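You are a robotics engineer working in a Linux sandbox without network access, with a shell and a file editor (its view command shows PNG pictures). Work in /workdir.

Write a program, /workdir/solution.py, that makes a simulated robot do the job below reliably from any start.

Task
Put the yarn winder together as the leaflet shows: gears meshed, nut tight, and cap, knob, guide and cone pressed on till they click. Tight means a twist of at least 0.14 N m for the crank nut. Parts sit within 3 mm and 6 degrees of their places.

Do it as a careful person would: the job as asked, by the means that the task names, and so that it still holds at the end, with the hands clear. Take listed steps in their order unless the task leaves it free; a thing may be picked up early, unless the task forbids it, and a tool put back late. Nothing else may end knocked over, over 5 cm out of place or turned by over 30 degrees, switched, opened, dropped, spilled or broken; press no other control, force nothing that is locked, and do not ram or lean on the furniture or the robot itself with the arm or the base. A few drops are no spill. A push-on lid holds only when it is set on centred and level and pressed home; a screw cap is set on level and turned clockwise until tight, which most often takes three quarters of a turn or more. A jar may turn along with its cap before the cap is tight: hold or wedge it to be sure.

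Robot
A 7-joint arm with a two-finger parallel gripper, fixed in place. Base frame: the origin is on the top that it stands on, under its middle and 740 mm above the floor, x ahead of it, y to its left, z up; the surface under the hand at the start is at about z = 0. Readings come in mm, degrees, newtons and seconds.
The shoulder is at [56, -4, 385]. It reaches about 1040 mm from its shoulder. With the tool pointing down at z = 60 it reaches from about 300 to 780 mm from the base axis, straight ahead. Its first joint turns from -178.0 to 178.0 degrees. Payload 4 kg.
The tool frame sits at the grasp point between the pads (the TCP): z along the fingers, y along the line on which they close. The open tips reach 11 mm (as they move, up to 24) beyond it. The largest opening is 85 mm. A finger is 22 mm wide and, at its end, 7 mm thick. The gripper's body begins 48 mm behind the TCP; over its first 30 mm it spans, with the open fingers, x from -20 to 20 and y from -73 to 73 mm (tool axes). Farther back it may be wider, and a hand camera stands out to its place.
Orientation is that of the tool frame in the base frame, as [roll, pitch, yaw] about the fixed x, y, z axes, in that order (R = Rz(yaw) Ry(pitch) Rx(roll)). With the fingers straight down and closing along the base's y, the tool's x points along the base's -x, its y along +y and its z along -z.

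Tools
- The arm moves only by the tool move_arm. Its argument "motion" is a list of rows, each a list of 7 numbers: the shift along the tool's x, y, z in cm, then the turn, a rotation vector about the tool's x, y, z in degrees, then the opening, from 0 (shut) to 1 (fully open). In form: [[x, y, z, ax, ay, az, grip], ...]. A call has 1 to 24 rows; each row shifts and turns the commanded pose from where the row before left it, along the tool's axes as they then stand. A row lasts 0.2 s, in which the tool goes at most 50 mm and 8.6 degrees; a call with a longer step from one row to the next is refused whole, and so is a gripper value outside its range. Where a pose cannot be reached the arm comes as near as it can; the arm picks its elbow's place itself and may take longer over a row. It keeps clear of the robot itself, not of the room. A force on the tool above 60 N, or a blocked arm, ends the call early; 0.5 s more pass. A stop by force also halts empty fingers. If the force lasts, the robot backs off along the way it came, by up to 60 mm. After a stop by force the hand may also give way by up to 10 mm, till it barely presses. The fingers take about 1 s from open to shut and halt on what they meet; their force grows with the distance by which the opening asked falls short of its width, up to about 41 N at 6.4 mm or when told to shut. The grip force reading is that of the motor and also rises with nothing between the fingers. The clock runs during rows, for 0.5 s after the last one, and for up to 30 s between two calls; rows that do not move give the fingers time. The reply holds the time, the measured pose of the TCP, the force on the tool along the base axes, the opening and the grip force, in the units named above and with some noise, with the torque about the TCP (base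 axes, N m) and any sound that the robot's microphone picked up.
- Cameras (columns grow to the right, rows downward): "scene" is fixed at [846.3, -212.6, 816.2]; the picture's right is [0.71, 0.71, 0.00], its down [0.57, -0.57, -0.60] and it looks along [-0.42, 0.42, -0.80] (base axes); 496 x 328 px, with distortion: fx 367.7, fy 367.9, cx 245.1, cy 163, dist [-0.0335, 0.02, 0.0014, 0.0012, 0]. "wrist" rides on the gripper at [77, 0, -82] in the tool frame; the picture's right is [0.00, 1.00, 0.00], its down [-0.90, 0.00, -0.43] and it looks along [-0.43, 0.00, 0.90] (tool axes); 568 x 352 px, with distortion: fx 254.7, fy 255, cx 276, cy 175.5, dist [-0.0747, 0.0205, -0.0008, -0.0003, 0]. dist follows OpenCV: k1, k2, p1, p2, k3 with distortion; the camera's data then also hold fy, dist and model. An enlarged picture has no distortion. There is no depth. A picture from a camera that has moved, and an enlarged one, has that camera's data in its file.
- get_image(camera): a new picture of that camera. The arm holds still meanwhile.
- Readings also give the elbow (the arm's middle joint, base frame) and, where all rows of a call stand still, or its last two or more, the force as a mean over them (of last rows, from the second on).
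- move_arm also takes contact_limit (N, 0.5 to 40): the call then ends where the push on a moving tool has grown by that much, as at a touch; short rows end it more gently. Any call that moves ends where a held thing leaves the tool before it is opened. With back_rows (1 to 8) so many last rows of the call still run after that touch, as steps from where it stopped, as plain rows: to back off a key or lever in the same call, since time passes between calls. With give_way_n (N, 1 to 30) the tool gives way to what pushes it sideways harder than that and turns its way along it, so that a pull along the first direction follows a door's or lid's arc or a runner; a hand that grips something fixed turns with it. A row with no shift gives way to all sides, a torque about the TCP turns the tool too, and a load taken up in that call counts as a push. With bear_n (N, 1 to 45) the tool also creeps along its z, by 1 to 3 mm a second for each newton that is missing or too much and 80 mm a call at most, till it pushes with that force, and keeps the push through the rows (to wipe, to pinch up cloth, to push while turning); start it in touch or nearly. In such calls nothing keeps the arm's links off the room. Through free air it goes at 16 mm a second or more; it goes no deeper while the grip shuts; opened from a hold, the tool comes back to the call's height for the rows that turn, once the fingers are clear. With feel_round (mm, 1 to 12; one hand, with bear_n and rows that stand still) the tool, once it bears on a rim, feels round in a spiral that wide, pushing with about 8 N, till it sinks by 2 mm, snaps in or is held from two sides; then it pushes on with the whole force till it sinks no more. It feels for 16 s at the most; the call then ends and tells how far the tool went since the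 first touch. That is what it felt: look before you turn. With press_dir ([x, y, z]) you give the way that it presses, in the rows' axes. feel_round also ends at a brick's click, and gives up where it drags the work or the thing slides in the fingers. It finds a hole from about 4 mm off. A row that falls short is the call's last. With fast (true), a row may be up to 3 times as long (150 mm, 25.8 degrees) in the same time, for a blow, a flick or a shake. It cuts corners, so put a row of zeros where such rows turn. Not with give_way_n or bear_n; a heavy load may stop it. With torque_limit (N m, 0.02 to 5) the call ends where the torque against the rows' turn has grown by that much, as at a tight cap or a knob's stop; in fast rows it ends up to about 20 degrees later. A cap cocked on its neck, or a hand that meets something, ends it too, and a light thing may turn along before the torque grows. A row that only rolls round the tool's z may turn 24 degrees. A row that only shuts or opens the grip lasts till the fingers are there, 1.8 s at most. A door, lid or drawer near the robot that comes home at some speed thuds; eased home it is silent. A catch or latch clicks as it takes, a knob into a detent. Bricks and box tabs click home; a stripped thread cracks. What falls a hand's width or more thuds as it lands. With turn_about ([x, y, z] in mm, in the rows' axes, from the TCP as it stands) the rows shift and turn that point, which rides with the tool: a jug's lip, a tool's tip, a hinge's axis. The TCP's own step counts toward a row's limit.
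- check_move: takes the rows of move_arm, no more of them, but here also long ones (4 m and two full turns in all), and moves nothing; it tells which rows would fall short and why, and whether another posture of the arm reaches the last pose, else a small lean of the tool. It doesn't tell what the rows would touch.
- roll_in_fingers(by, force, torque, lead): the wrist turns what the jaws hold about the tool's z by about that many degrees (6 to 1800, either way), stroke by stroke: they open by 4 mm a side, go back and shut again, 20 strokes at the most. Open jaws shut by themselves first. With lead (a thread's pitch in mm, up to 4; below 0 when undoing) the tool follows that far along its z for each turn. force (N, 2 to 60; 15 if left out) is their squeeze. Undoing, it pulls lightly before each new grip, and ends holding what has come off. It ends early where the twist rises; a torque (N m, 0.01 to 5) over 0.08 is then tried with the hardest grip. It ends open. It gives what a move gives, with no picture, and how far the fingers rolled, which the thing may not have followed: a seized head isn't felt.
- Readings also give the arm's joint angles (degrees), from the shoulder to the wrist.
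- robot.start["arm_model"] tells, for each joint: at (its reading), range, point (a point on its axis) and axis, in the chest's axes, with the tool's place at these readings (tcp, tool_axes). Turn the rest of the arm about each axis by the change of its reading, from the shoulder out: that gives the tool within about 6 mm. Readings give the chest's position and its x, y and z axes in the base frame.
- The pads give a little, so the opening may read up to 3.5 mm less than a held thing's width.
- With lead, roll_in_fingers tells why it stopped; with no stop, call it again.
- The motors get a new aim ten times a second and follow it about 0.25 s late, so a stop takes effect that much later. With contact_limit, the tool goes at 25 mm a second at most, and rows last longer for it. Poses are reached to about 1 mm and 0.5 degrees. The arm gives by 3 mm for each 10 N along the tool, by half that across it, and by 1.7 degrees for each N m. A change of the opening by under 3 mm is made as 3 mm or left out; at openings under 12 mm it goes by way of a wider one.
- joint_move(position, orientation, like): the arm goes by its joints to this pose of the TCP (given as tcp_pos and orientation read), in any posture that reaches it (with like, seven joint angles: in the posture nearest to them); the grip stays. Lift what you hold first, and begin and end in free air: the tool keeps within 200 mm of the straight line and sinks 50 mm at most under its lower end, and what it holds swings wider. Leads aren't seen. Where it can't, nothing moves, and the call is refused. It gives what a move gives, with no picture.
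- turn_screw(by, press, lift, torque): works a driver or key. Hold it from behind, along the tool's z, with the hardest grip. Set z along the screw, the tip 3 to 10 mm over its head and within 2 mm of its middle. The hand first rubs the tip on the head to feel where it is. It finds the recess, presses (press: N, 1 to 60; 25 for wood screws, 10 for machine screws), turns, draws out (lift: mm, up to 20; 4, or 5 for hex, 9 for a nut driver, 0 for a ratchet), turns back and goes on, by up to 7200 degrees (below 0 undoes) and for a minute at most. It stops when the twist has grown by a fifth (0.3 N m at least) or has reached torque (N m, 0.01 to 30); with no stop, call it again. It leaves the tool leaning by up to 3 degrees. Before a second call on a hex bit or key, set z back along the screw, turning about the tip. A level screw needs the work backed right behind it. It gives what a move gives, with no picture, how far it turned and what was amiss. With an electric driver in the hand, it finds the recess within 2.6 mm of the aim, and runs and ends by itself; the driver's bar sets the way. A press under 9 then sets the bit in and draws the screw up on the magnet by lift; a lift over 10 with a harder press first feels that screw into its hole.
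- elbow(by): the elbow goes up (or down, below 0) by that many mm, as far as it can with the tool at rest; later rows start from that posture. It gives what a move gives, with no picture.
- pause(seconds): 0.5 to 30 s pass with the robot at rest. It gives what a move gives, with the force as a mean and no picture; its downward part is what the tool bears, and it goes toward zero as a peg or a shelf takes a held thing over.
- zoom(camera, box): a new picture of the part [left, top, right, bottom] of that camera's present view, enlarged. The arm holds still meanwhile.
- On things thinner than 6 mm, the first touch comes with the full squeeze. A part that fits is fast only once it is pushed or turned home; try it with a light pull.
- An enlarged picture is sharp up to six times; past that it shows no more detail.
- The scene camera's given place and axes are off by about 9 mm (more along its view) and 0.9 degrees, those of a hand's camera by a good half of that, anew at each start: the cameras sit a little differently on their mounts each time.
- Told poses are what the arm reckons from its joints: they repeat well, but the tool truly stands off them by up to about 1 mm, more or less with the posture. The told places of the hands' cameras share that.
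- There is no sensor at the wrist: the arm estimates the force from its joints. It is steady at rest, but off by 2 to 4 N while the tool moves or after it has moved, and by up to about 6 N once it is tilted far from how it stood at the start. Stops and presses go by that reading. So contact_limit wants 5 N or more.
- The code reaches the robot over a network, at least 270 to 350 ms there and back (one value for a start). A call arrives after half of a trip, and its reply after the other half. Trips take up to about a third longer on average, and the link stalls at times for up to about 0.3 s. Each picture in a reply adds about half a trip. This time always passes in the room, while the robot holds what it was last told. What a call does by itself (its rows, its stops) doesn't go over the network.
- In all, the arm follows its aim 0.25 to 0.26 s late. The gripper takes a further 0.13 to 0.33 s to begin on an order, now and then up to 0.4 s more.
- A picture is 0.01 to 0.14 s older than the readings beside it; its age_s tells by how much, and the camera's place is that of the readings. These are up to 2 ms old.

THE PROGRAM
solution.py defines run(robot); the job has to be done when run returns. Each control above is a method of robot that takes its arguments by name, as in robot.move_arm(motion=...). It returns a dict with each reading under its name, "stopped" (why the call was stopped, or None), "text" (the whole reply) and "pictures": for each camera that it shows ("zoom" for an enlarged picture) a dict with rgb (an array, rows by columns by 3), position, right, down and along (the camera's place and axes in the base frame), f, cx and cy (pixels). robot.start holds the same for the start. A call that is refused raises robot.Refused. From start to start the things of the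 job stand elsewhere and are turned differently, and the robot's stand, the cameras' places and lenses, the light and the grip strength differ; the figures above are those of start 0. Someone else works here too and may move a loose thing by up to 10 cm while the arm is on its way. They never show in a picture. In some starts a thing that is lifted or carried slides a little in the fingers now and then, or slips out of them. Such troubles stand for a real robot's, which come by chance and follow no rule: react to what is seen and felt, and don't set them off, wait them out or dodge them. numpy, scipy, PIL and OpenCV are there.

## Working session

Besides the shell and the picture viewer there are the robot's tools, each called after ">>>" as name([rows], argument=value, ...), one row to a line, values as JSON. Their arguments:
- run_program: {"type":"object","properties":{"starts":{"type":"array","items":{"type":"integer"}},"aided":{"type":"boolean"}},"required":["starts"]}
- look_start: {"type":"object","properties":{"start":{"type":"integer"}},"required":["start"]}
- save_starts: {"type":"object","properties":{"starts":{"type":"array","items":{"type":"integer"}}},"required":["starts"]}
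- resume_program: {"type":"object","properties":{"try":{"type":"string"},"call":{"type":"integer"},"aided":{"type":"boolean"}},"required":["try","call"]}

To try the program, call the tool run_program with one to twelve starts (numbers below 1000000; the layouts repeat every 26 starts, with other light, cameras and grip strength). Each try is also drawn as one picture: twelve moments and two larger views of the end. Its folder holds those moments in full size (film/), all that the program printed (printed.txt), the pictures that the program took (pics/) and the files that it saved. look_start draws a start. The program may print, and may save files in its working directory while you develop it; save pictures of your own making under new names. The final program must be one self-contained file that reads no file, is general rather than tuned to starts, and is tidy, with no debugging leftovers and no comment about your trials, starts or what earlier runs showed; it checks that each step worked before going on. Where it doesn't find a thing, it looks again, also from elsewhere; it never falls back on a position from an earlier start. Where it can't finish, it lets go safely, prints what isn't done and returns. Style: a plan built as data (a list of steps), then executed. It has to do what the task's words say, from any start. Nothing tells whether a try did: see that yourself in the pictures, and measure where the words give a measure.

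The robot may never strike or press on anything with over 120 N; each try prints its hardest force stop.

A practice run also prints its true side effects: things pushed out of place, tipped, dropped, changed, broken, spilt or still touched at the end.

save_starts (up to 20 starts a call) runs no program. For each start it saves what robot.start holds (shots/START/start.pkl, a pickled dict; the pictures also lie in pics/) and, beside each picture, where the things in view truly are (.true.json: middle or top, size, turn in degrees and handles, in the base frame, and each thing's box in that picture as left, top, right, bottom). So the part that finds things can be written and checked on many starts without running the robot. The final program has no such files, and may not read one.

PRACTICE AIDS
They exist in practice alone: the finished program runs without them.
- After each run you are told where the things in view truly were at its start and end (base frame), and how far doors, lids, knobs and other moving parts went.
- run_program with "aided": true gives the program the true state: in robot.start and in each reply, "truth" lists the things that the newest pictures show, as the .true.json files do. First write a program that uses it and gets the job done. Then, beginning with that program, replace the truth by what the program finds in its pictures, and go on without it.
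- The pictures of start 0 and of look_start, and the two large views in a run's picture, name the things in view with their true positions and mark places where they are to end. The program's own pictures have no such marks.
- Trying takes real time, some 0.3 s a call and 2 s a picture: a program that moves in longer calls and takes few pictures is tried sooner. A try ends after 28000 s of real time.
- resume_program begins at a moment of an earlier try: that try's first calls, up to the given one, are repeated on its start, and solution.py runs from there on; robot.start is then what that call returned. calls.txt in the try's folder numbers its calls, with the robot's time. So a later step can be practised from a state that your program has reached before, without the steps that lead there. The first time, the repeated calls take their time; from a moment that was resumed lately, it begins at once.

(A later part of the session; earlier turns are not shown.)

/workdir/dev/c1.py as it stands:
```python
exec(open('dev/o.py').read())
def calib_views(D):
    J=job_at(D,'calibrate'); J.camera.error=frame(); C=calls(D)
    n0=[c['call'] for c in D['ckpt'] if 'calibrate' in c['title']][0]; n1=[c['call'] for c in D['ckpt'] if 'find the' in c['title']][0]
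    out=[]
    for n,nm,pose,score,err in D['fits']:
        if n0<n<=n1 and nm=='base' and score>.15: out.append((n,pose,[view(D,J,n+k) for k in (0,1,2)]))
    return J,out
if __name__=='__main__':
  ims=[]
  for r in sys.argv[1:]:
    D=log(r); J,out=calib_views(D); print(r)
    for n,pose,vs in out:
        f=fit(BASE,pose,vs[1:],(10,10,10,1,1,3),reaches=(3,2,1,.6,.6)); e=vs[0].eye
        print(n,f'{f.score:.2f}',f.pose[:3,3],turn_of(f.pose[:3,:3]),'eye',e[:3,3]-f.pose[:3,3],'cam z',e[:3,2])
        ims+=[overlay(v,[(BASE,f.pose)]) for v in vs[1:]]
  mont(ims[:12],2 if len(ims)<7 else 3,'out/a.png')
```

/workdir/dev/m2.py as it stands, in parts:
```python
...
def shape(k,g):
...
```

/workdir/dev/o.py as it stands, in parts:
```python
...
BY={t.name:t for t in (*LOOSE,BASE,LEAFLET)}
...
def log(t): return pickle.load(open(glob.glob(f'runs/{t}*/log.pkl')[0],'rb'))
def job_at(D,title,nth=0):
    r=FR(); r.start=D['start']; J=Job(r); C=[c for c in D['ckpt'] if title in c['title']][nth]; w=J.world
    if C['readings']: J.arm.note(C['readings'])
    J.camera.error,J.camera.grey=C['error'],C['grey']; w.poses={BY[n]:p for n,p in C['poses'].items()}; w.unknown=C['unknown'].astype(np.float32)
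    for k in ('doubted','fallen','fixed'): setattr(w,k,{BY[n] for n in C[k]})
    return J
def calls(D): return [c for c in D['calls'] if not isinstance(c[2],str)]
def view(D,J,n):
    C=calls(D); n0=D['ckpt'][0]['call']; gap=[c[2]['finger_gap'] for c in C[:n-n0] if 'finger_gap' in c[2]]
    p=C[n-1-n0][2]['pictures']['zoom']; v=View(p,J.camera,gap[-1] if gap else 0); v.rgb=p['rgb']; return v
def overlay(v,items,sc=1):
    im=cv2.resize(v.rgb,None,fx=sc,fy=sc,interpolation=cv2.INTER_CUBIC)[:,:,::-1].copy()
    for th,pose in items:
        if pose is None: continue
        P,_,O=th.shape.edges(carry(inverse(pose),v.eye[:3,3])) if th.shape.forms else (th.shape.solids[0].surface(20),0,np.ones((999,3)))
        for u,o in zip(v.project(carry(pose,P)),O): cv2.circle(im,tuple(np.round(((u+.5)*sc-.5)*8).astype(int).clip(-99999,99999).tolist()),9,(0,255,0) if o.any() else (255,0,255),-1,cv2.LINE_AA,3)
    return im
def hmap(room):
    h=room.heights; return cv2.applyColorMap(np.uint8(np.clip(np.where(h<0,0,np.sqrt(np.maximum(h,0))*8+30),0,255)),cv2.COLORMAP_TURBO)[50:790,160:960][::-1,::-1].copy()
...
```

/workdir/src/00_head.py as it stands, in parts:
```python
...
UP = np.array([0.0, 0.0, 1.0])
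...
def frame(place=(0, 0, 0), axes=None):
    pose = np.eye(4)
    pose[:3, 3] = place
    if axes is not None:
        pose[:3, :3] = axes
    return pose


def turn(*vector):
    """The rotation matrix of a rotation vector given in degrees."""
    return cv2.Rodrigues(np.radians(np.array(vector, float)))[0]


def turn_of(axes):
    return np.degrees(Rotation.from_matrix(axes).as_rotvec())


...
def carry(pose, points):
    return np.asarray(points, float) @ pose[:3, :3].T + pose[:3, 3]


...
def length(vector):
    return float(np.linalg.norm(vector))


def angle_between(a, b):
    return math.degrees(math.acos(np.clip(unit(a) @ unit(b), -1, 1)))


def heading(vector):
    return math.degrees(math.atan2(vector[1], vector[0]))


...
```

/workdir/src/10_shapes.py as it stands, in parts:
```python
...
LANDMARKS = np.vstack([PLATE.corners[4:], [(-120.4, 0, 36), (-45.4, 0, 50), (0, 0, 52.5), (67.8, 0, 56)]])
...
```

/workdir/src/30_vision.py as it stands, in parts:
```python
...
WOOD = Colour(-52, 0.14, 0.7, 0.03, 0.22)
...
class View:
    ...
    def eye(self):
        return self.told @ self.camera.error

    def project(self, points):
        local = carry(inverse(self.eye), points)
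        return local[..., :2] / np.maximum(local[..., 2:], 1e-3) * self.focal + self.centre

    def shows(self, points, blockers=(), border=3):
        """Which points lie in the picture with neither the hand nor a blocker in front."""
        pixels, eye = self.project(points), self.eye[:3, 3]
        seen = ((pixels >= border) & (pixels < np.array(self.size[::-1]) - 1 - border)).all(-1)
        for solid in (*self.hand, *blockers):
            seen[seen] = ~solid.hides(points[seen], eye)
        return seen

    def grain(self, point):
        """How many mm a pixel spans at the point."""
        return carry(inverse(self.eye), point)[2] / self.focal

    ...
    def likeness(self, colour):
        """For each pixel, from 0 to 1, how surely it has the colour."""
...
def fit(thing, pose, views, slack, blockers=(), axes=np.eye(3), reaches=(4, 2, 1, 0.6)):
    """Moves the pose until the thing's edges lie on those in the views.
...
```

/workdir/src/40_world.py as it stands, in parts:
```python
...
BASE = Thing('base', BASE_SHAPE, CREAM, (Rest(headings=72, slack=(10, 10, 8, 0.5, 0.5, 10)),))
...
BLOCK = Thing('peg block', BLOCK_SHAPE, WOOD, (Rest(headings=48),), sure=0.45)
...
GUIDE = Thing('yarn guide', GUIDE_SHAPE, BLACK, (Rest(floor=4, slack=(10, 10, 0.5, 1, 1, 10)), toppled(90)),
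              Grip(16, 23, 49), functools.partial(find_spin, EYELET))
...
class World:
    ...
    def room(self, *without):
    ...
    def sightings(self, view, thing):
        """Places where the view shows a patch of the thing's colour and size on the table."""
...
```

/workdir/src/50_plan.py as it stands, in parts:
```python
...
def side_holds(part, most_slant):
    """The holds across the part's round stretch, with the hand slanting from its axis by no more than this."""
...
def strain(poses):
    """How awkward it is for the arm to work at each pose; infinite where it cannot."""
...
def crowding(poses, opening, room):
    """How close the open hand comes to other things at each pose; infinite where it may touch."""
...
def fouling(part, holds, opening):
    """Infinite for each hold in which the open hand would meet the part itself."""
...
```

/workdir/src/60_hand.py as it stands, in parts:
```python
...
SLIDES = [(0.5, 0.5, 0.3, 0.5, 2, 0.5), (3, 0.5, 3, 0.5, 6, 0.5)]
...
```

View /workdir/out/a.png

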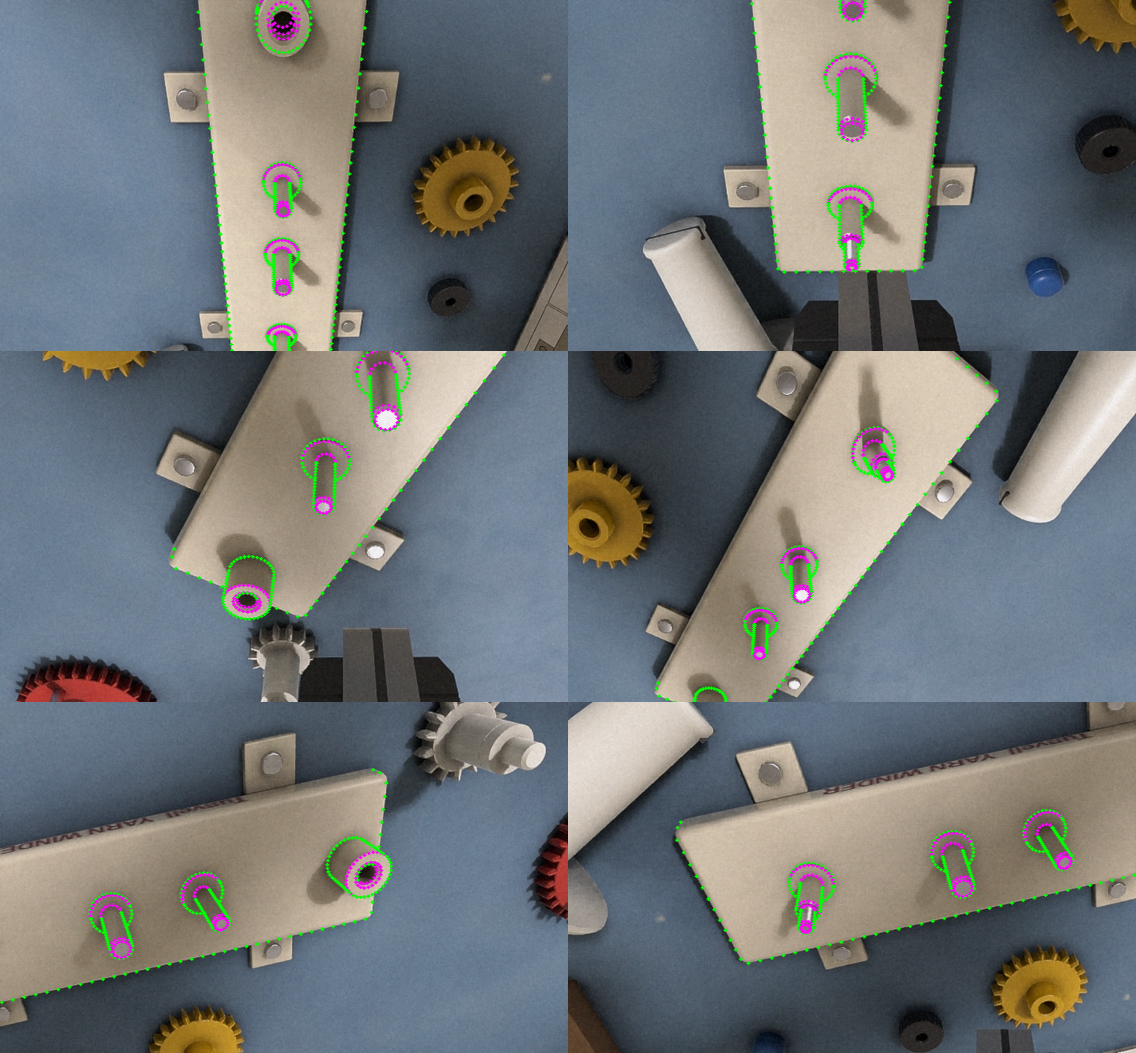

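```bash
cd /workdir && cat dev/s1.py | head -60; cat dev/v4.py | head -70; ls runs/013_start52 runs/014_start65 runs/017_start1
```

```text
# sightings rank of each true part in the survey wides + recognition of stored zooms
import sys; sys.path.insert(0,'dev')
from v2 import *
names=sys.argv[1:] or [t.name for t in LOOSE if t is not BLOCK]
for f in FILES:
    D,cam,V,W,wides=prep(f); out=[]
    for n in names:
        th=BY[n]; tr=D['truth'].get(n)
        if not tr: out.append(n.split()[-1][:4]+':?'); continue
        r=[]
        for v in wides:
            S=W.sightings(v,th); k=[i for i,p in enumerate(S) if length((p-tr['centre'])[:2])<th.shape.radius+15]
            r.append(f'{k[0]}' if k else '-' if v.shows(np.array([tr['centre']]))[0] else '.')
        z=[W.recognise(v,th,np.array(tr['centre'])+(3,-3,0)) for t,v,_ in V if t==n]
        out.append(n.split()[0 if 'gear' in n else -1][:4]+':'+''.join(r)+(f' {z[0].score:.2f}' if z else ' ....'))
    print(f[14:16],'  '.join(out),flush=True)
# offline planner check on survey data
import sys; sys.path.insert(0,'dev')
from v2 import *
import v1
exec(open('src/50_plan.py').read(),v1.__dict__); from v1 import *
def world(f):
    D,cam,V,W,wides=prep(f); c='out/cachew_'+f[9:16]+'.pkl'
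    if os.path.exists(c):
        P,W.unknown=pickle.load(open(c,'rb')); W.poses.update({BY[n]:p for n,p in P.items()}); W.doubted=set(); return D,cam,W
    for th in LOOSE:
        best=Find()
        if th is BLOCK:
            for v in wides:
                for p in W.sightings(v,th):
                    if length(p-D['truth']['yarn guide']['centre'])<120: best=max(best,W.recognise(v,th,p),key=lambda a:a.score)
        elif th.name in D['truth']:
            for v in [v for t,v,_ in V if t==th.name]+wides:
                p=np.array(D['truth'][th.name]['centre'])
                if v.shows(p[None])[0] and best.score<.25: best=max(best,W.recognise(v,th,p),key=lambda a:a.score)
            if best.score<.25 and th is not CONE: best=Find(frame(p*(1,1,0)+UP*th.rests[0].floor))
        if best.pose is not None: W.poses[th]=best.pose; W.doubted.discard(th)
    for v in wides: W.carve(v)
    pickle.dump(({t.name:p for t,p in W.poses.items() if t in LOOSE},W.unknown),open(c,'wb'))
    return D,cam,W
SE=[(SMALL_GEAR,SPINDLE@frame(UP*18),0),(IDLER,AXLE@frame(UP*18),0),(CRANK_GEAR,CRANK@frame(UP*18),0),(NUT,CRANK@frame(UP*48.7),0),(CAP,AXLE@frame(UP*43.2),45),(KNOB,None,72),(GUIDE,SOCKET@frame(UP*16.7),80),(CONE,SPINDLE@frame(UP*58),90)]
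def aside(W,th,J):
    room=W.room(th); pose=W.poses[th]; tg=parking(th,W.middle(th),room)
    for H in [side_holds(th,180)]+([end_holds(th)] if th.grip.ends else []):
        T=transfer(th,pose,picks(th,pose,H,room,J,60),*tg,room)
        if T: return T
def tl(p): return round(angle_between(p[:3,2],-UP))
if __name__=='__main__':
  ims=[]
  for f in FILES:
    D,cam,W=world(f); out=[]; t0=time.time(); J=np.array([30,30,0,90,0,60,0.])
    h=W.room().heights; ims.append(cv2.applyColorMap(np.uint8(np.clip(np.where(h<0,0,np.sqrt(np.maximum(h,0))*11+30),0,255)),cv2.COLORMAP_TURBO)[100:740,200:1000][::-2,::-2])
    if CONE in W.poses and PLATE.moved(W.poses[BASE]).distance(carry(W.poses[CONE],CONE.shape.cloud)*(1,1,0)+UP*5).min()<8:
        T=aside(W,CONE,J)
        out.append('ASIDE '+(f'{T.cost:.0f}' if T else 'FAIL'))
        if T: W.poses[CONE]=T.target
    for th,pl,ms in SE:
        seat=W.poses[BASE]@pl if pl is not None else W.poses[CRANK_GEAR]@CRANK_PIN
        tg=np.array([spun(seat,a) for a in range(0,360,15)]); a=np.abs(wrapped(np.arange(0,360,15)+(45 if th is CRANK_GEAR else 0)))
        wi={CRANK_GEAR:a*.2,GUIDE:np.where(a%180,40,a/30)}.get(th,a*0.)
        s=th.name.split()[-1][:4]+':'
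        if th not in W.poses: out.append(s+'?'); W.poses[th]=seat; continue
        for k in range(3):
            room=W.room(th); pose=W.poses[th]
            T=transfer(th,pose,picks(th,pose,side_holds(th,ms),room,J,300),tg,wi,room)
            if T and (k or T.cost<80): s+=f'{T.cost:.0f}({tl(pose@T.hold)},{tl(T.target@T.hold)})'; break
            R=aside(W,th,J)
            if not R: s+='FAIL'; break
            s+=f'R{R.cost:.0f}({tl(pose@R.hold)},{tl(R.target@R.hold)}{"E" if R.width==40 else ""})>'; W.poses[th]=R.target
        W.poses[th]=T.target if T else seat; out.append(s)
    print(f[14:16],' '.join(out),f'{time.time()-t0:.0f}s',flush=True)
  mont(ims,4,'out/a.png')
runs/013_start52:
calls.txt
film
film.png
log.pkl
pics
printed.txt
solution.py

runs/014_start65:
calls.txt
film
film.png
log.pkl
pics
printed.txt
solution.py

runs/017_start1:
calls.txt
film
film.png
log.pkl
pics
printed.txt
solution.py
```

```bash
cd /workdir && cat > dev/c2.py <<'E'
import sys; sys.path.insert(0,'dev')
from c1 import *
def cal(cam,measured,marks):
    seen = [(view, view.project(carry(pose, marks)), view.grain(pose[:3, 3])) for view, pose in measured]
    guess = frame(measured[0][1][:3, 3] * (1, 1, 0), turn(0, 0, heading(measured[0][1][:3, 0])))
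    slack = np.array([5, 5, 6, 0.6, 0.6, 0.6, 30, 30, ZS, 0.1, 0.1, 5])
    def misfit(errors):
        cam.error = frame(errors[:3], turn(*errors[3:6]))
        points = carry(guess @ frame(errors[6:9], turn(*errors[9:])), marks)
        return np.r_[errors / slack, np.ravel([(view.project(points) - pixels) * grain / 0.4 for view, pixels, grain in seen])]
    errors = optimize.least_squares(misfit, np.zeros(12)).x
    return guess @ frame(errors[6:9], turn(*errors[9:])), np.sqrt(np.mean(misfit(errors) ** 2))
ZS=.5
def evaluate(D,J):
    C=calls(D); E=[]
    for n,nm,pose,score,err in D['fits']:
        if nm in ('small gear','idler gear','crank gear') and score>.35 and n>45:
            tr=[t for t in C[n-1][2].get('truth',[]) if t['name']==nm]
            if not tr: continue
            v=view(D,J,n); th=BY[nm]
            f=fit(th,pose,[v],(4,4,4,.5,.5,3))
            e=carry(f.pose,th.shape.middle)-tr[0]['centre']
            if length(e)<8: E.append(np.r_[e,e@v.eye[:3,:3]])
    E=np.array(E); return E.mean(0),E.std(0),len(E)
if __name__=='__main__':
  for r in sys.argv[1:]:
    D=log(r); J,out=calib_views(D); out=out[:3]; print(r)
    F=[fit(BASE,pose,vs[1:],(10,10,10,1,1,3),reaches=(3,2,1,.6,.6)) for n,pose,vs in out]
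    for it in range(4):
        pose,rms=cal(J.camera,[(o[2][1],f.pose) for o,f in zip(out,F)],LANDMARKS)
        print('  ',it,J.camera.error[:3,3],turn_of(J.camera.error[:3,:3]),pose[:3,3],f'rms {rms:.2f}',[round(float(f.score),2) for f in F])
        if it in (0,3): print('       ',*evaluate(D,J))
        F=[fit(BASE,pose,vs[1:],(1.5,1.5,1.5,.2,.2,.3),reaches=(2,1,.6,.6)) for n,_,vs in out]
E
OMP_NUM_THREADS=1 python3 dev/c2.py 020_start3 021_start4 020_start2 021_start5 018
```

```text
020_start3
   0 [-5.24 -0.31  6.37] [-0.45  0.39  0.6 ] [474.57 294.86  -1.01] rms 1.98 [0.5, 0.56, 0.53]
        [ 0.15 -0.31 -2.66  0.12 -1.56  2.22] [0.56 0.64 0.88 0.37 0.41 1.  ] 9
   1 [-5.17  1.17  4.55] [-0.27  0.35  0.49] [475.15 294.86  -0.18] rms 0.60 [0.47, 0.56, 0.53]
   2 [-4.89  1.83  3.8 ] [-0.19  0.29  0.45] [475.32 294.81   0.08] rms 0.38 [0.47, 0.56, 0.53]
   3 [-4.84  2.09  3.66] [-0.14  0.28  0.43] [475.34 294.81   0.12] rms 0.38 [0.47, 0.56, 0.53]
        [ 0.37 -0.53  0.2   0.37 -0.47 -0.46] [0.84 0.24 0.82 0.16 0.97 0.59] 7
021_start4
   0 [-1.91 -3.6   2.16] [-0.55  0.84 -0.82] [575.57 295.31  -0.17] rms 2.51 [0.44, 0.4, 0.5]
        [ 0.33 -0.01 -1.95  0.11 -0.76  1.97] [0.97 1.05 1.36 0.7  1.03 1.35] 11
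   1 [-0.88 -2.74  0.5 ] [-0.41  0.56 -0.66] [575.82 295.02   0.43] rms 1.19 [0.45, 0.4, 0.49]
   2 [ 0.02 -2.12 -0.49] [-0.3   0.35 -0.65] [575.99 294.9    0.62] rms 0.61 [0.44, 0.39, 0.5]
   3 [ 0.62 -1.74 -0.82] [-0.21  0.2  -0.63] [576.08 294.85   0.58] rms 0.45 [0.44, 0.38, 0.5]
        [ 0.48 -0.21  0.27  0.37 -0.14 -0.37] [0.48 0.33 0.87 0.27 0.65 0.81] 11
020_start2
   0 [-6.1  -2.05 -3.55] [-0.11  0.31  0.47] [526.16 295.16   0.08] rms 0.37 [0.55, 0.56, 0.54]
        [ 0.79  0.26  0.19 -0.3  -0.41 -0.46] [0.43 0.33 0.71 0.46 0.54 0.74] 9
   1 [-5.94 -2.28 -3.53] [-0.15  0.27  0.5 ] [526.16 295.16   0.09] rms 0.30 [0.55, 0.56, 0.54]
   2 [-5.93 -2.37 -3.5 ] [-0.17  0.27  0.5 ] [526.15 295.17   0.09] rms 0.30 [0.55, 0.56, 0.54]
   3 [-5.92 -2.4  -3.49] [-0.18  0.27  0.5 ] [526.15 295.17   0.09] rms 0.31 [0.55, 0.56, 0.54]
        [ 0.86  0.22  0.09 -0.25 -0.55 -0.41] [0.47 0.28 0.69 0.45 0.57 0.71] 9
021_start5
   0 [ 0.87 -0.21 -3.65] [ 0.38  0.21 -0.44] [476.3  245.58  -0.04] rms 0.40 [0.47, 0.53, 0.51]
        [ 0.74  0.73  0.01 -0.79 -0.61 -0.43] [0.89 0.49 0.87 0.62 0.82 0.79] 10
   1 [ 1.34 -0.43 -3.65] [ 0.34  0.08 -0.28] [476.33 245.54  -0.06] rms 0.27 [0.46, 0.53, 0.51]
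   2 [ 1.44 -0.53 -3.65] [ 0.32  0.05 -0.24] [476.33 245.54  -0.06] rms 0.25 [0.46, 0.53, 0.51]
   3 [ 1.49 -0.59 -3.65] [ 0.31  0.04 -0.23] [476.34 245.54  -0.05] rms 0.24 [0.46, 0.53, 0.51]
        [ 0.78  0.66 -0.02 -0.68 -0.7  -0.43] [0.83 0.52 0.79 0.59 0.8  0.7 ] 10
018
   0 [-4.11 -3.78 10.84] [-0.33  0.19  0.38] [525.9  245.09   0.05] rms 0.59 [0.51, 0.56, 0.56]
        [ 0.45  0.56 -0.07 -0.64 -0.41 -0.18] [0.36 0.4  0.48 0.27 0.21 0.56] 9
   1 [-4.1  -3.74 10.73] [-0.33  0.18  0.39] [525.94 245.09   0.06] rms 0.52 [0.51, 0.56, 0.56]
   2 [-4.1  -3.71 10.71] [-0.32  0.18  0.39] [525.95 245.09   0.06] rms 0.51 [0.51, 0.55, 0.56]
   3 [-4.08 -3.71 10.7 ] [-0.32  0.17  0.39] [525.95 245.09   0.06] rms 0.51 [0.51, 0.56, 0.56]
        [ 0.48  0.55  0.07 -0.64 -0.36 -0.31] [0.37 0.41 0.48 0.27 0.21 0.57] 9
```

```bash
cd /workdir && cat > /tmp/q.py <<'E'
exec(open('dev/o.py').read())
D=log('021_start4'); J=job_at(D,'guide'); w=J.world; part=GUIDE
pose=w.poses[part]; room=w.room(part); print(pose[:3,3], w.poses[BLOCK][:3,3])
H=side_holds(part,80); P=pose@H.poses; sl=np.array([angle_between(p[:3,2],-UP) for p in P]).round()
st=strain(P); cr=crowding(P,25,room); fo=fouling(part,H.poses,25)
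for s in np.unique((sl/9).round()):
    m=(sl/9).round()==s; print(s*9,m.sum(),np.isfinite(st[m]).sum(),np.isfinite(cr[m]).sum(),np.isfinite(fo[m]).sum(),np.isfinite((st+cr+fo)[m]).sum(),np.isfinite((st+fo)[m]).sum())
cv2.imwrite('out/a.png',hmap(room))
for r,ns in (('021_start5',(138,177)),):
  D=log(r); J=job_at(D,'',-1); C=calls(D)
  for n,nm,pose,score,err in D['fits']:
    if n in ns:
        v=view(D,J,n); t=[t for t in C[n-1][2]['truth'] if t['name']==nm][0]; th=BY[nm]; p0=frame(np.array(t['centre'])+(.7,.6,0)-th.shape.middle)
        for s in SLIDES: f=fit(th,p0,[v],s,(),v.tool[:3,:3]); print(n,nm,f.score,f.support,(f.pose-p0)[:3,3])
E
OMP_NUM_THREADS=1 python3 /tmp/q.py
```

```text
Traceback (most recent call last):
  File "/tmp/q.py", line 3, in <module>
    pose=w.poses[part]; room=w.room(part); print(pose[:3,3], w.poses[BLOCK][:3,3])
                                                             ~~~~~~~^^^^^^^
KeyError: Thing(name='peg block', shape=<__main__.Shape object at 0x7f8adb088cd0>, colour=Colour(hue=-52, least=0.14, most=0.7, width=0.03, flare=0.22, shades=None, gloss=0.0), rests=(Rest(tilts=(0,), headings=48, rolls=1, floor=0.0, slack=(10, 10, 0.5, 0.3, 0.3, 10)),), grip=None, settle=None, face=(0, 0, 0), sure=0.45)
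```

View /workdir/out/a.png

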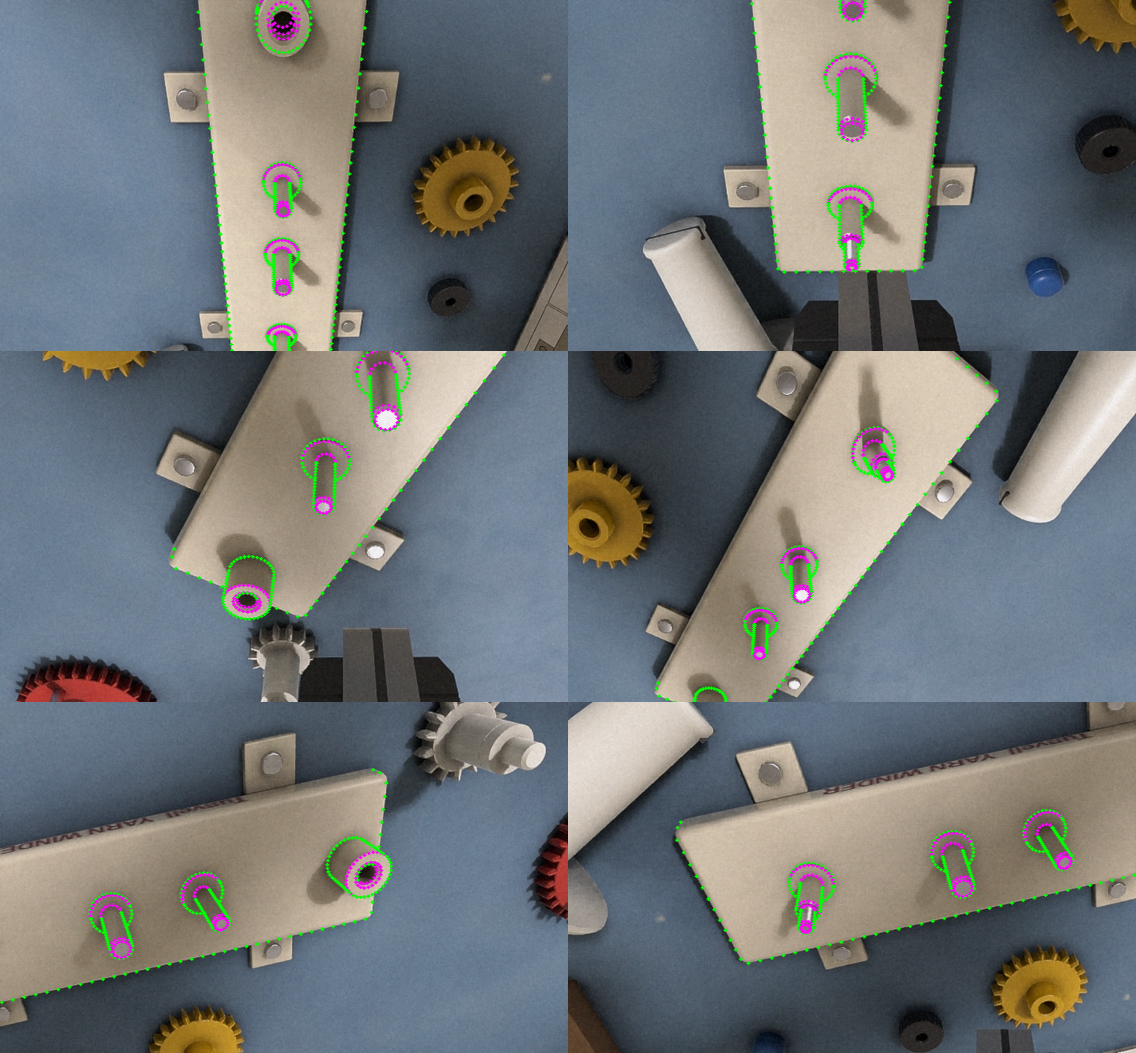

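```bash
cd /workdir && grep -E "peg block" runs/02[01]*/printed.txt | cut -c1-190 | head -40; cat > /tmp/q.py <<'E'
exec(open('dev/o.py').read())
D=log('021_start4'); J=job_at(D,'',-1); ims=[]
for n,nm,pose,score,err in D['fits']:
    if 'block' in nm and score>.1 and len(ims)<9: J.camera.error=err; im=overlay(view(D,J,n),[(BLOCK,pose)]); cv2.putText(im,f'{n} {score:.2f}',(4,20),0,.6,(0,255,255),2); ims.append(im)
mont(ims,3,'out/a.png')
E
OMP_NUM_THREADS=1 python3 /tmp/q.py
```

```text
runs/020_start2/printed.txt:[  48.8 #28] recognise peg block [803.1 229.7  10. ] s=0.78 sup=14 at [806.4 235.7  16.4] tilt 0.1 err [-0.6 -0.3 -0.6] ttilt 0
runs/020_start3/printed.txt:[  50.5 #27] recognise peg block [751.5 352.7  10. ] s=0.97 sup=21 at [755.4 352.9  16.5] tilt 0.0 err [-3.6 -5.1 -0.5] ttilt 0
runs/021_start4/printed.txt:[ 708.1 #280] recognise peg block [-37.1 256.8  10. ] s=0.18 sup=-2 at [-136.2  267.2   16.5] tilt 0.0 err [-1010.2   -98.8    -0.5] ttilt 0
runs/021_start4/printed.txt:[ 708.1 #281] recognise peg block [ 182.  -140.3   10. ] s=0.35 sup=6 at [ 240.1 -178.7   16.5] tilt 0.0 err [-633.9 -544.7   -0.5] ttilt 0
runs/021_start4/printed.txt:[ 716.9 #287] recognise peg block [ 140.9 -126.6   10. ] s=0.57 sup=8 at [ 159.2 -158.3   16.5] tilt 0.0 err [-714.8 -524.3   -0.5] ttilt 0
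runs/021_start5/printed.txt:[  49.9 #27] recognise peg block [698.4 344.5  10. ] s=0.83 sup=27 at [707.3 345.1  16.5] tilt 0.0 err [-1.7 -0.9 -0.5] ttilt 0
```

View /workdir/out/a.png

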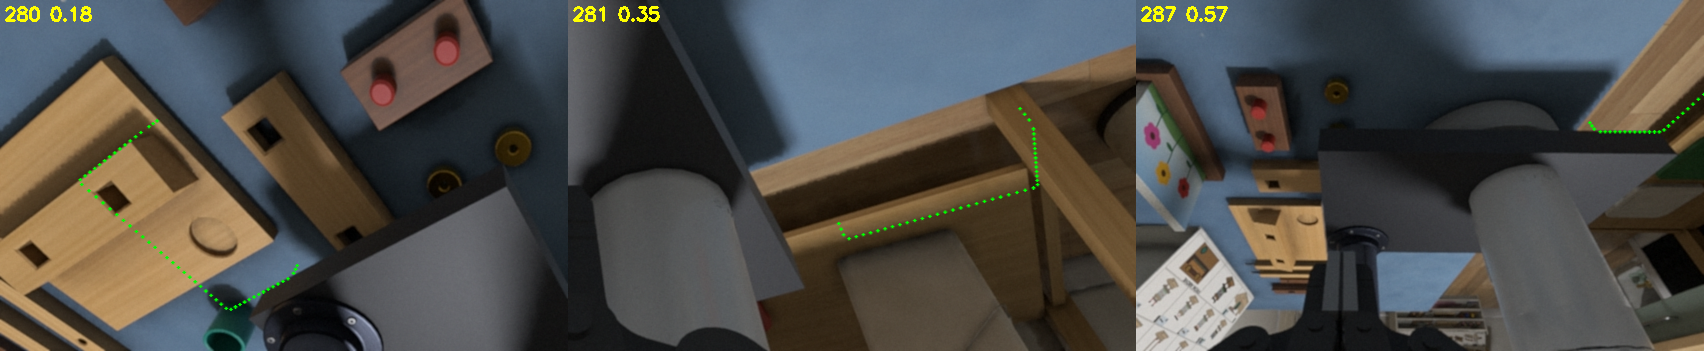

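```bash
cd /workdir && sed -n '/===== find the parts/,/===== put on the small/p' runs/021_start4/printed.txt | cut -c1-180; sed -n '/===== press in the guide/,$p' runs/021_start4/printed.txt | head -30 | cut -c1-180;  cat > /tmp/q.py <<'E'
exec(open('dev/o.py').read())
D=log('021_start4'); J=job_at(D,'guide'); ims=[]; C=calls(D); w=J.world
for n in range(40,300):
    c=C[n-1]
    if c[0]=='zoom' and c[1]['box'][2]-c[1]['box'][0]>560:
        v=view(D,J,n)
        if v.shows(np.array([[874,366,20.]]))[0]:
            S=w.sightings(v,BLOCK); print(n,[p[:2].round() for p in S[:5]])
            if n>270 or len(ims)<4: ims+=[v.rgb[:,:,::-1].copy(),cv2.cvtColor(np.uint8(v.likeness(WOOD)*255),cv2.COLOR_GRAY2BGR)]
mont(ims[:8],2,'out/a.png')
E
OMP_NUM_THREADS=1 python3 /tmp/q.py
```

```text
[  82.3 #40] ===== find the parts cpu 15
[  82.3 #42] recognise winding cone [646.6 146.9  34.4] s=0.51 sup=66 at [693.9 116.3  46.2] tilt 83.5 err [-3.1  6.3  7.2] ttilt 85
[  82.3 #43] recognise idler gear [512.9 106.3   5. ] s=0.50 sup=44 at [511.2 106.4  12. ] tilt 0.1 err [ 3.2 -0.6  0. ] ttilt 0
[  82.3 #44] recognise yarn guide [514.1 342.5  38.5] s=0.17 sup=-8 at [506.9 337.8  69.5] tilt 0.3 err [-417.1  -32.2    0.5] ttilt 0
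[  82.3 #45] recognise yarn guide [641.9 169.1  38.5] none
[  82.3 #46] recognise crank nut [526.4 346.    7.5] s=0.51 sup=26 at [525.1 347.8   7.5] tilt 0.0 err [ 0.1 -0.2 -0.5] ttilt 0
[  82.3 #47] recognise crank knob [567.2 403.4   8.5] s=0.95 sup=42 at [566.3 399.8   8.5] tilt 90.0 err [ 0.3 -0.2 -0.5] ttilt 90
[  82.3 #48] recognise axle cap [579.8 176.1   7.5] s=0.69 sup=19 at [581.4 175.8   7.4] tilt 0.0 err [ 2.4  0.8 -0.6] ttilt 0
[  82.3 #48] look for crank gear [327.  108.5   5. ] 340
[  99.2 #49]     joint 0  [327.  182.7 240.4] tilt 15 F [0.8 0.8 1. ] g 0.0 [ 44  23  -1 115  14  53  36] 
[ 100.8 #50]     move_ 3  [326.9 182.8 240.2] tilt 15 F [0.7 0.7 0.9] g 0.0  
[ 100.8 #52] recognise crank gear [327.  108.5   5. ] s=0.49 sup=45 at [328.7 107.3  13.2] tilt 0.2 err [ 0.7 -0.7  0.2] ttilt 0
[ 100.8 #53] recognise small gear [90.1 33.2  5. ] s=0.08 sup=-21 at [102.8  19.8  27. ] tilt 0.0 err [-225.2 -332.2   -0. ] ttilt 0
[ 100.8 #54] recognise small gear [ 90.1 -30.2   5. ] s=0.09 sup=-20 at [ 85.5 -10.8  27. ] tilt 0.0 err [-242.5 -362.8   -0. ] ttilt 0
[ 100.8 #55] recognise yarn guide [ 76.2 187.3  38.5] s=0.30 sup=11 at [ 75.1 189.9  69.5] tilt 0.3 err [-848.9 -180.1    0.5] ttilt 0
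[ 100.8 #55] look for small gear [329.  354.9   5. ] 340
[ 108.4 #56]     joint 0  [264.  392.8 240. ] tilt 15 F [0.8 0.4 0.7] g 0.0 [ 71  31  -2 100  19  54  65] 
[ 109.9 #57]     move_ 3  [264.3 392.4 240.1] tilt 15 F [0.9 0.3 0.6] g 0.0  
[ 109.9 #59] recognise small gear [333.9 350.1   5. ] s=0.51 sup=45 at [329.3 351.8  27.1] tilt 0.0 err [ 1.3 -0.2  0.1] ttilt 0
[ 109.9 #59] ===== put on the small gear cpu 20
[ 697.0 #275] ===== press in the guide cpu 38
[ 697.0 #275] inspect yarn guide
[ 697.0 #275] look for yarn guide [ 75.1 189.9  69.5] 340
[ 702.0 #276]     joint 0  [370.9 375.2 238.7] tilt 8 F [-0.2  0.2  0.3] g 25.8 [48 38  0 84 -2 65 47] 
[ 705.9 #277]     joint 0  [112.4 254.6 304.3] tilt 15 F [-0.2  1.6  0.1] g 25.8 [ 73  12  -1 116  -4  67 -12] 
[ 708.1 #278]     move_ 3  [112.4 254.6 304.3] tilt 15 F [-0.2  1.6  0.1] g 0.0  
[ 708.1 #280] recognise peg block [-37.1 256.8  10. ] s=0.18 sup=-2 at [-136.2  267.2   16.5] tilt 0.0 err [-1010.2   -98.8    -0.5] ttilt 0
[ 708.1 #281] recognise peg block [ 182.  -140.3   10. ] s=0.35 sup=6 at [ 240.1 -178.7   16.5] tilt 0.0 err [-633.9 -544.7   -0.5] ttilt 0
[ 708.1 #282] recognise yarn guide [103.6  87.   38.5] s=0.12 sup=-17 at [90.8 43.8 69.5] tilt 0.4 err [-833.2 -326.2    0.5] ttilt 0
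[ 708.1 #283] recognise yarn guide [100.5 196.5  38.5] s=0.11 sup=-18 at [ 76.8 201.2  69.5] tilt 0.1 err [-847.2 -168.8    0.5] ttilt 0
[ 708.1 #283] look for yarn guide [ 75.1 189.9  69.5] 340
[ 715.3 #284]     joint 0  [208.2 190.4 277.5] tilt 30 F [-1.1  1.4  0. ] g 0.0 [ 32  20   0 118 -16  69 -22] 
[ 716.9 #285]     move_ 3  [208.1 190.4 277.2] tilt 30 F [-1.5  1.1 -0.5] g 0.0  
[ 716.9 #287] recognise peg block [ 140.9 -126.6   10. ] s=0.57 sup=8 at [ 159.2 -158.3   16.5] tilt 0.0 err [-714.8 -524.3   -0.5] ttilt 0
[ 716.9 #288] recognise yarn guide [ 91.4 -62.1  38.5] s=0.16 sup=-8 at [ 102.8 -161.8   69.5] tilt 0.3 err [-821.2 -531.8    0.5] ttilt 0
[ 716.9 #289] recognise yarn guide [ 73.1 163.   38.5] s=0.07 sup=-25 at [ 66.3 110.6  69.5] tilt 0.1 err [-857.7 -259.4    0.5] ttilt 0
[ 716.9 #289] look for yarn guide [565.8 294.8  28. ] 340
[ 724.9 #290]     joint 0  [565.6 219.9 262.8] tilt 15 F [ 0.2  0.7 -0.1] g 0.0 [ 16  37   2  83 -19  57 -95] 
[ 726.4 #291]     move_ 3  [565.8 219.9 262.9] tilt 15 F [0.4 0.8 0. ] g 0.0  
[ 726.4 #293] recognise yarn guide [809.2 302.9  38.5] s=0.00 sup=-inf at [ 109.7 -159.4   69.5] tilt 0.0 err [-814.3 -529.4    0.5] ttilt 0
[ 726.4 #294] recognise yarn guide [772.7 372.9  38.5] s=0.00 sup=-inf at [ 109.7 -159.4   69.5] tilt 0.0 err [-814.3 -529.4    0.5] ttilt 0
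[ 726.4 #294] look for yarn guide [865.8 294.8  28. ] 340
[ 731.5 #295]     joint 0  [641.9 257.7 203.3] tilt 14 F [ 0.6 -0.9  1. ] g 0.0 [ 32  52   3  64  13  60 -94] 
[ 734.4 #296]     joint 0  [721.3 378.  209.9] tilt 45 F [ 1.7  0.1 -0.9] g 0.0 [ 47  67   3  45  46  64 -96] 
[ 735.9 #297]     move_ 3  [721.8 377.8 210.1] tilt 45 F [ 2.3  0.5 -0.3] g 0.0  
[ 735.9 #299] recognise yarn guide [927.8 369.8  38.5] s=0.44 sup=35 at [919.9 369.8  69.5] tilt 0.4 err [-4.1 -0.2  0.5] ttilt 0
[ 735.9 #299] look for yarn guide [919.9 369.8  69.5] 230.0
[ 740.9 #300]     joint 0  [732.4 397.8 130.8] tilt 24 F [0.5 1.4 0.3] g 0.0 [  34   65    3   54    5   38 -117] 
[ 744.0 #301]     joint 0  [845.4 326.1 181.3] tilt 45 F [ 1.8  0.5 -0.4] g 0.0 [  20   63    0   62  -33   13 -140] 
[ 745.5 #302]     move_ 3  [844.8 326.4 180.9] tilt 45 F [ 1.6  0.3 -0.6] g 0.0  
41 [array([867., 380.]), array([ 606., -140.])]
254 []
292 [array([853., 366.]), array([100., 394.])]
298 [array([880., 366.]), array([ 784., -154.])]
```

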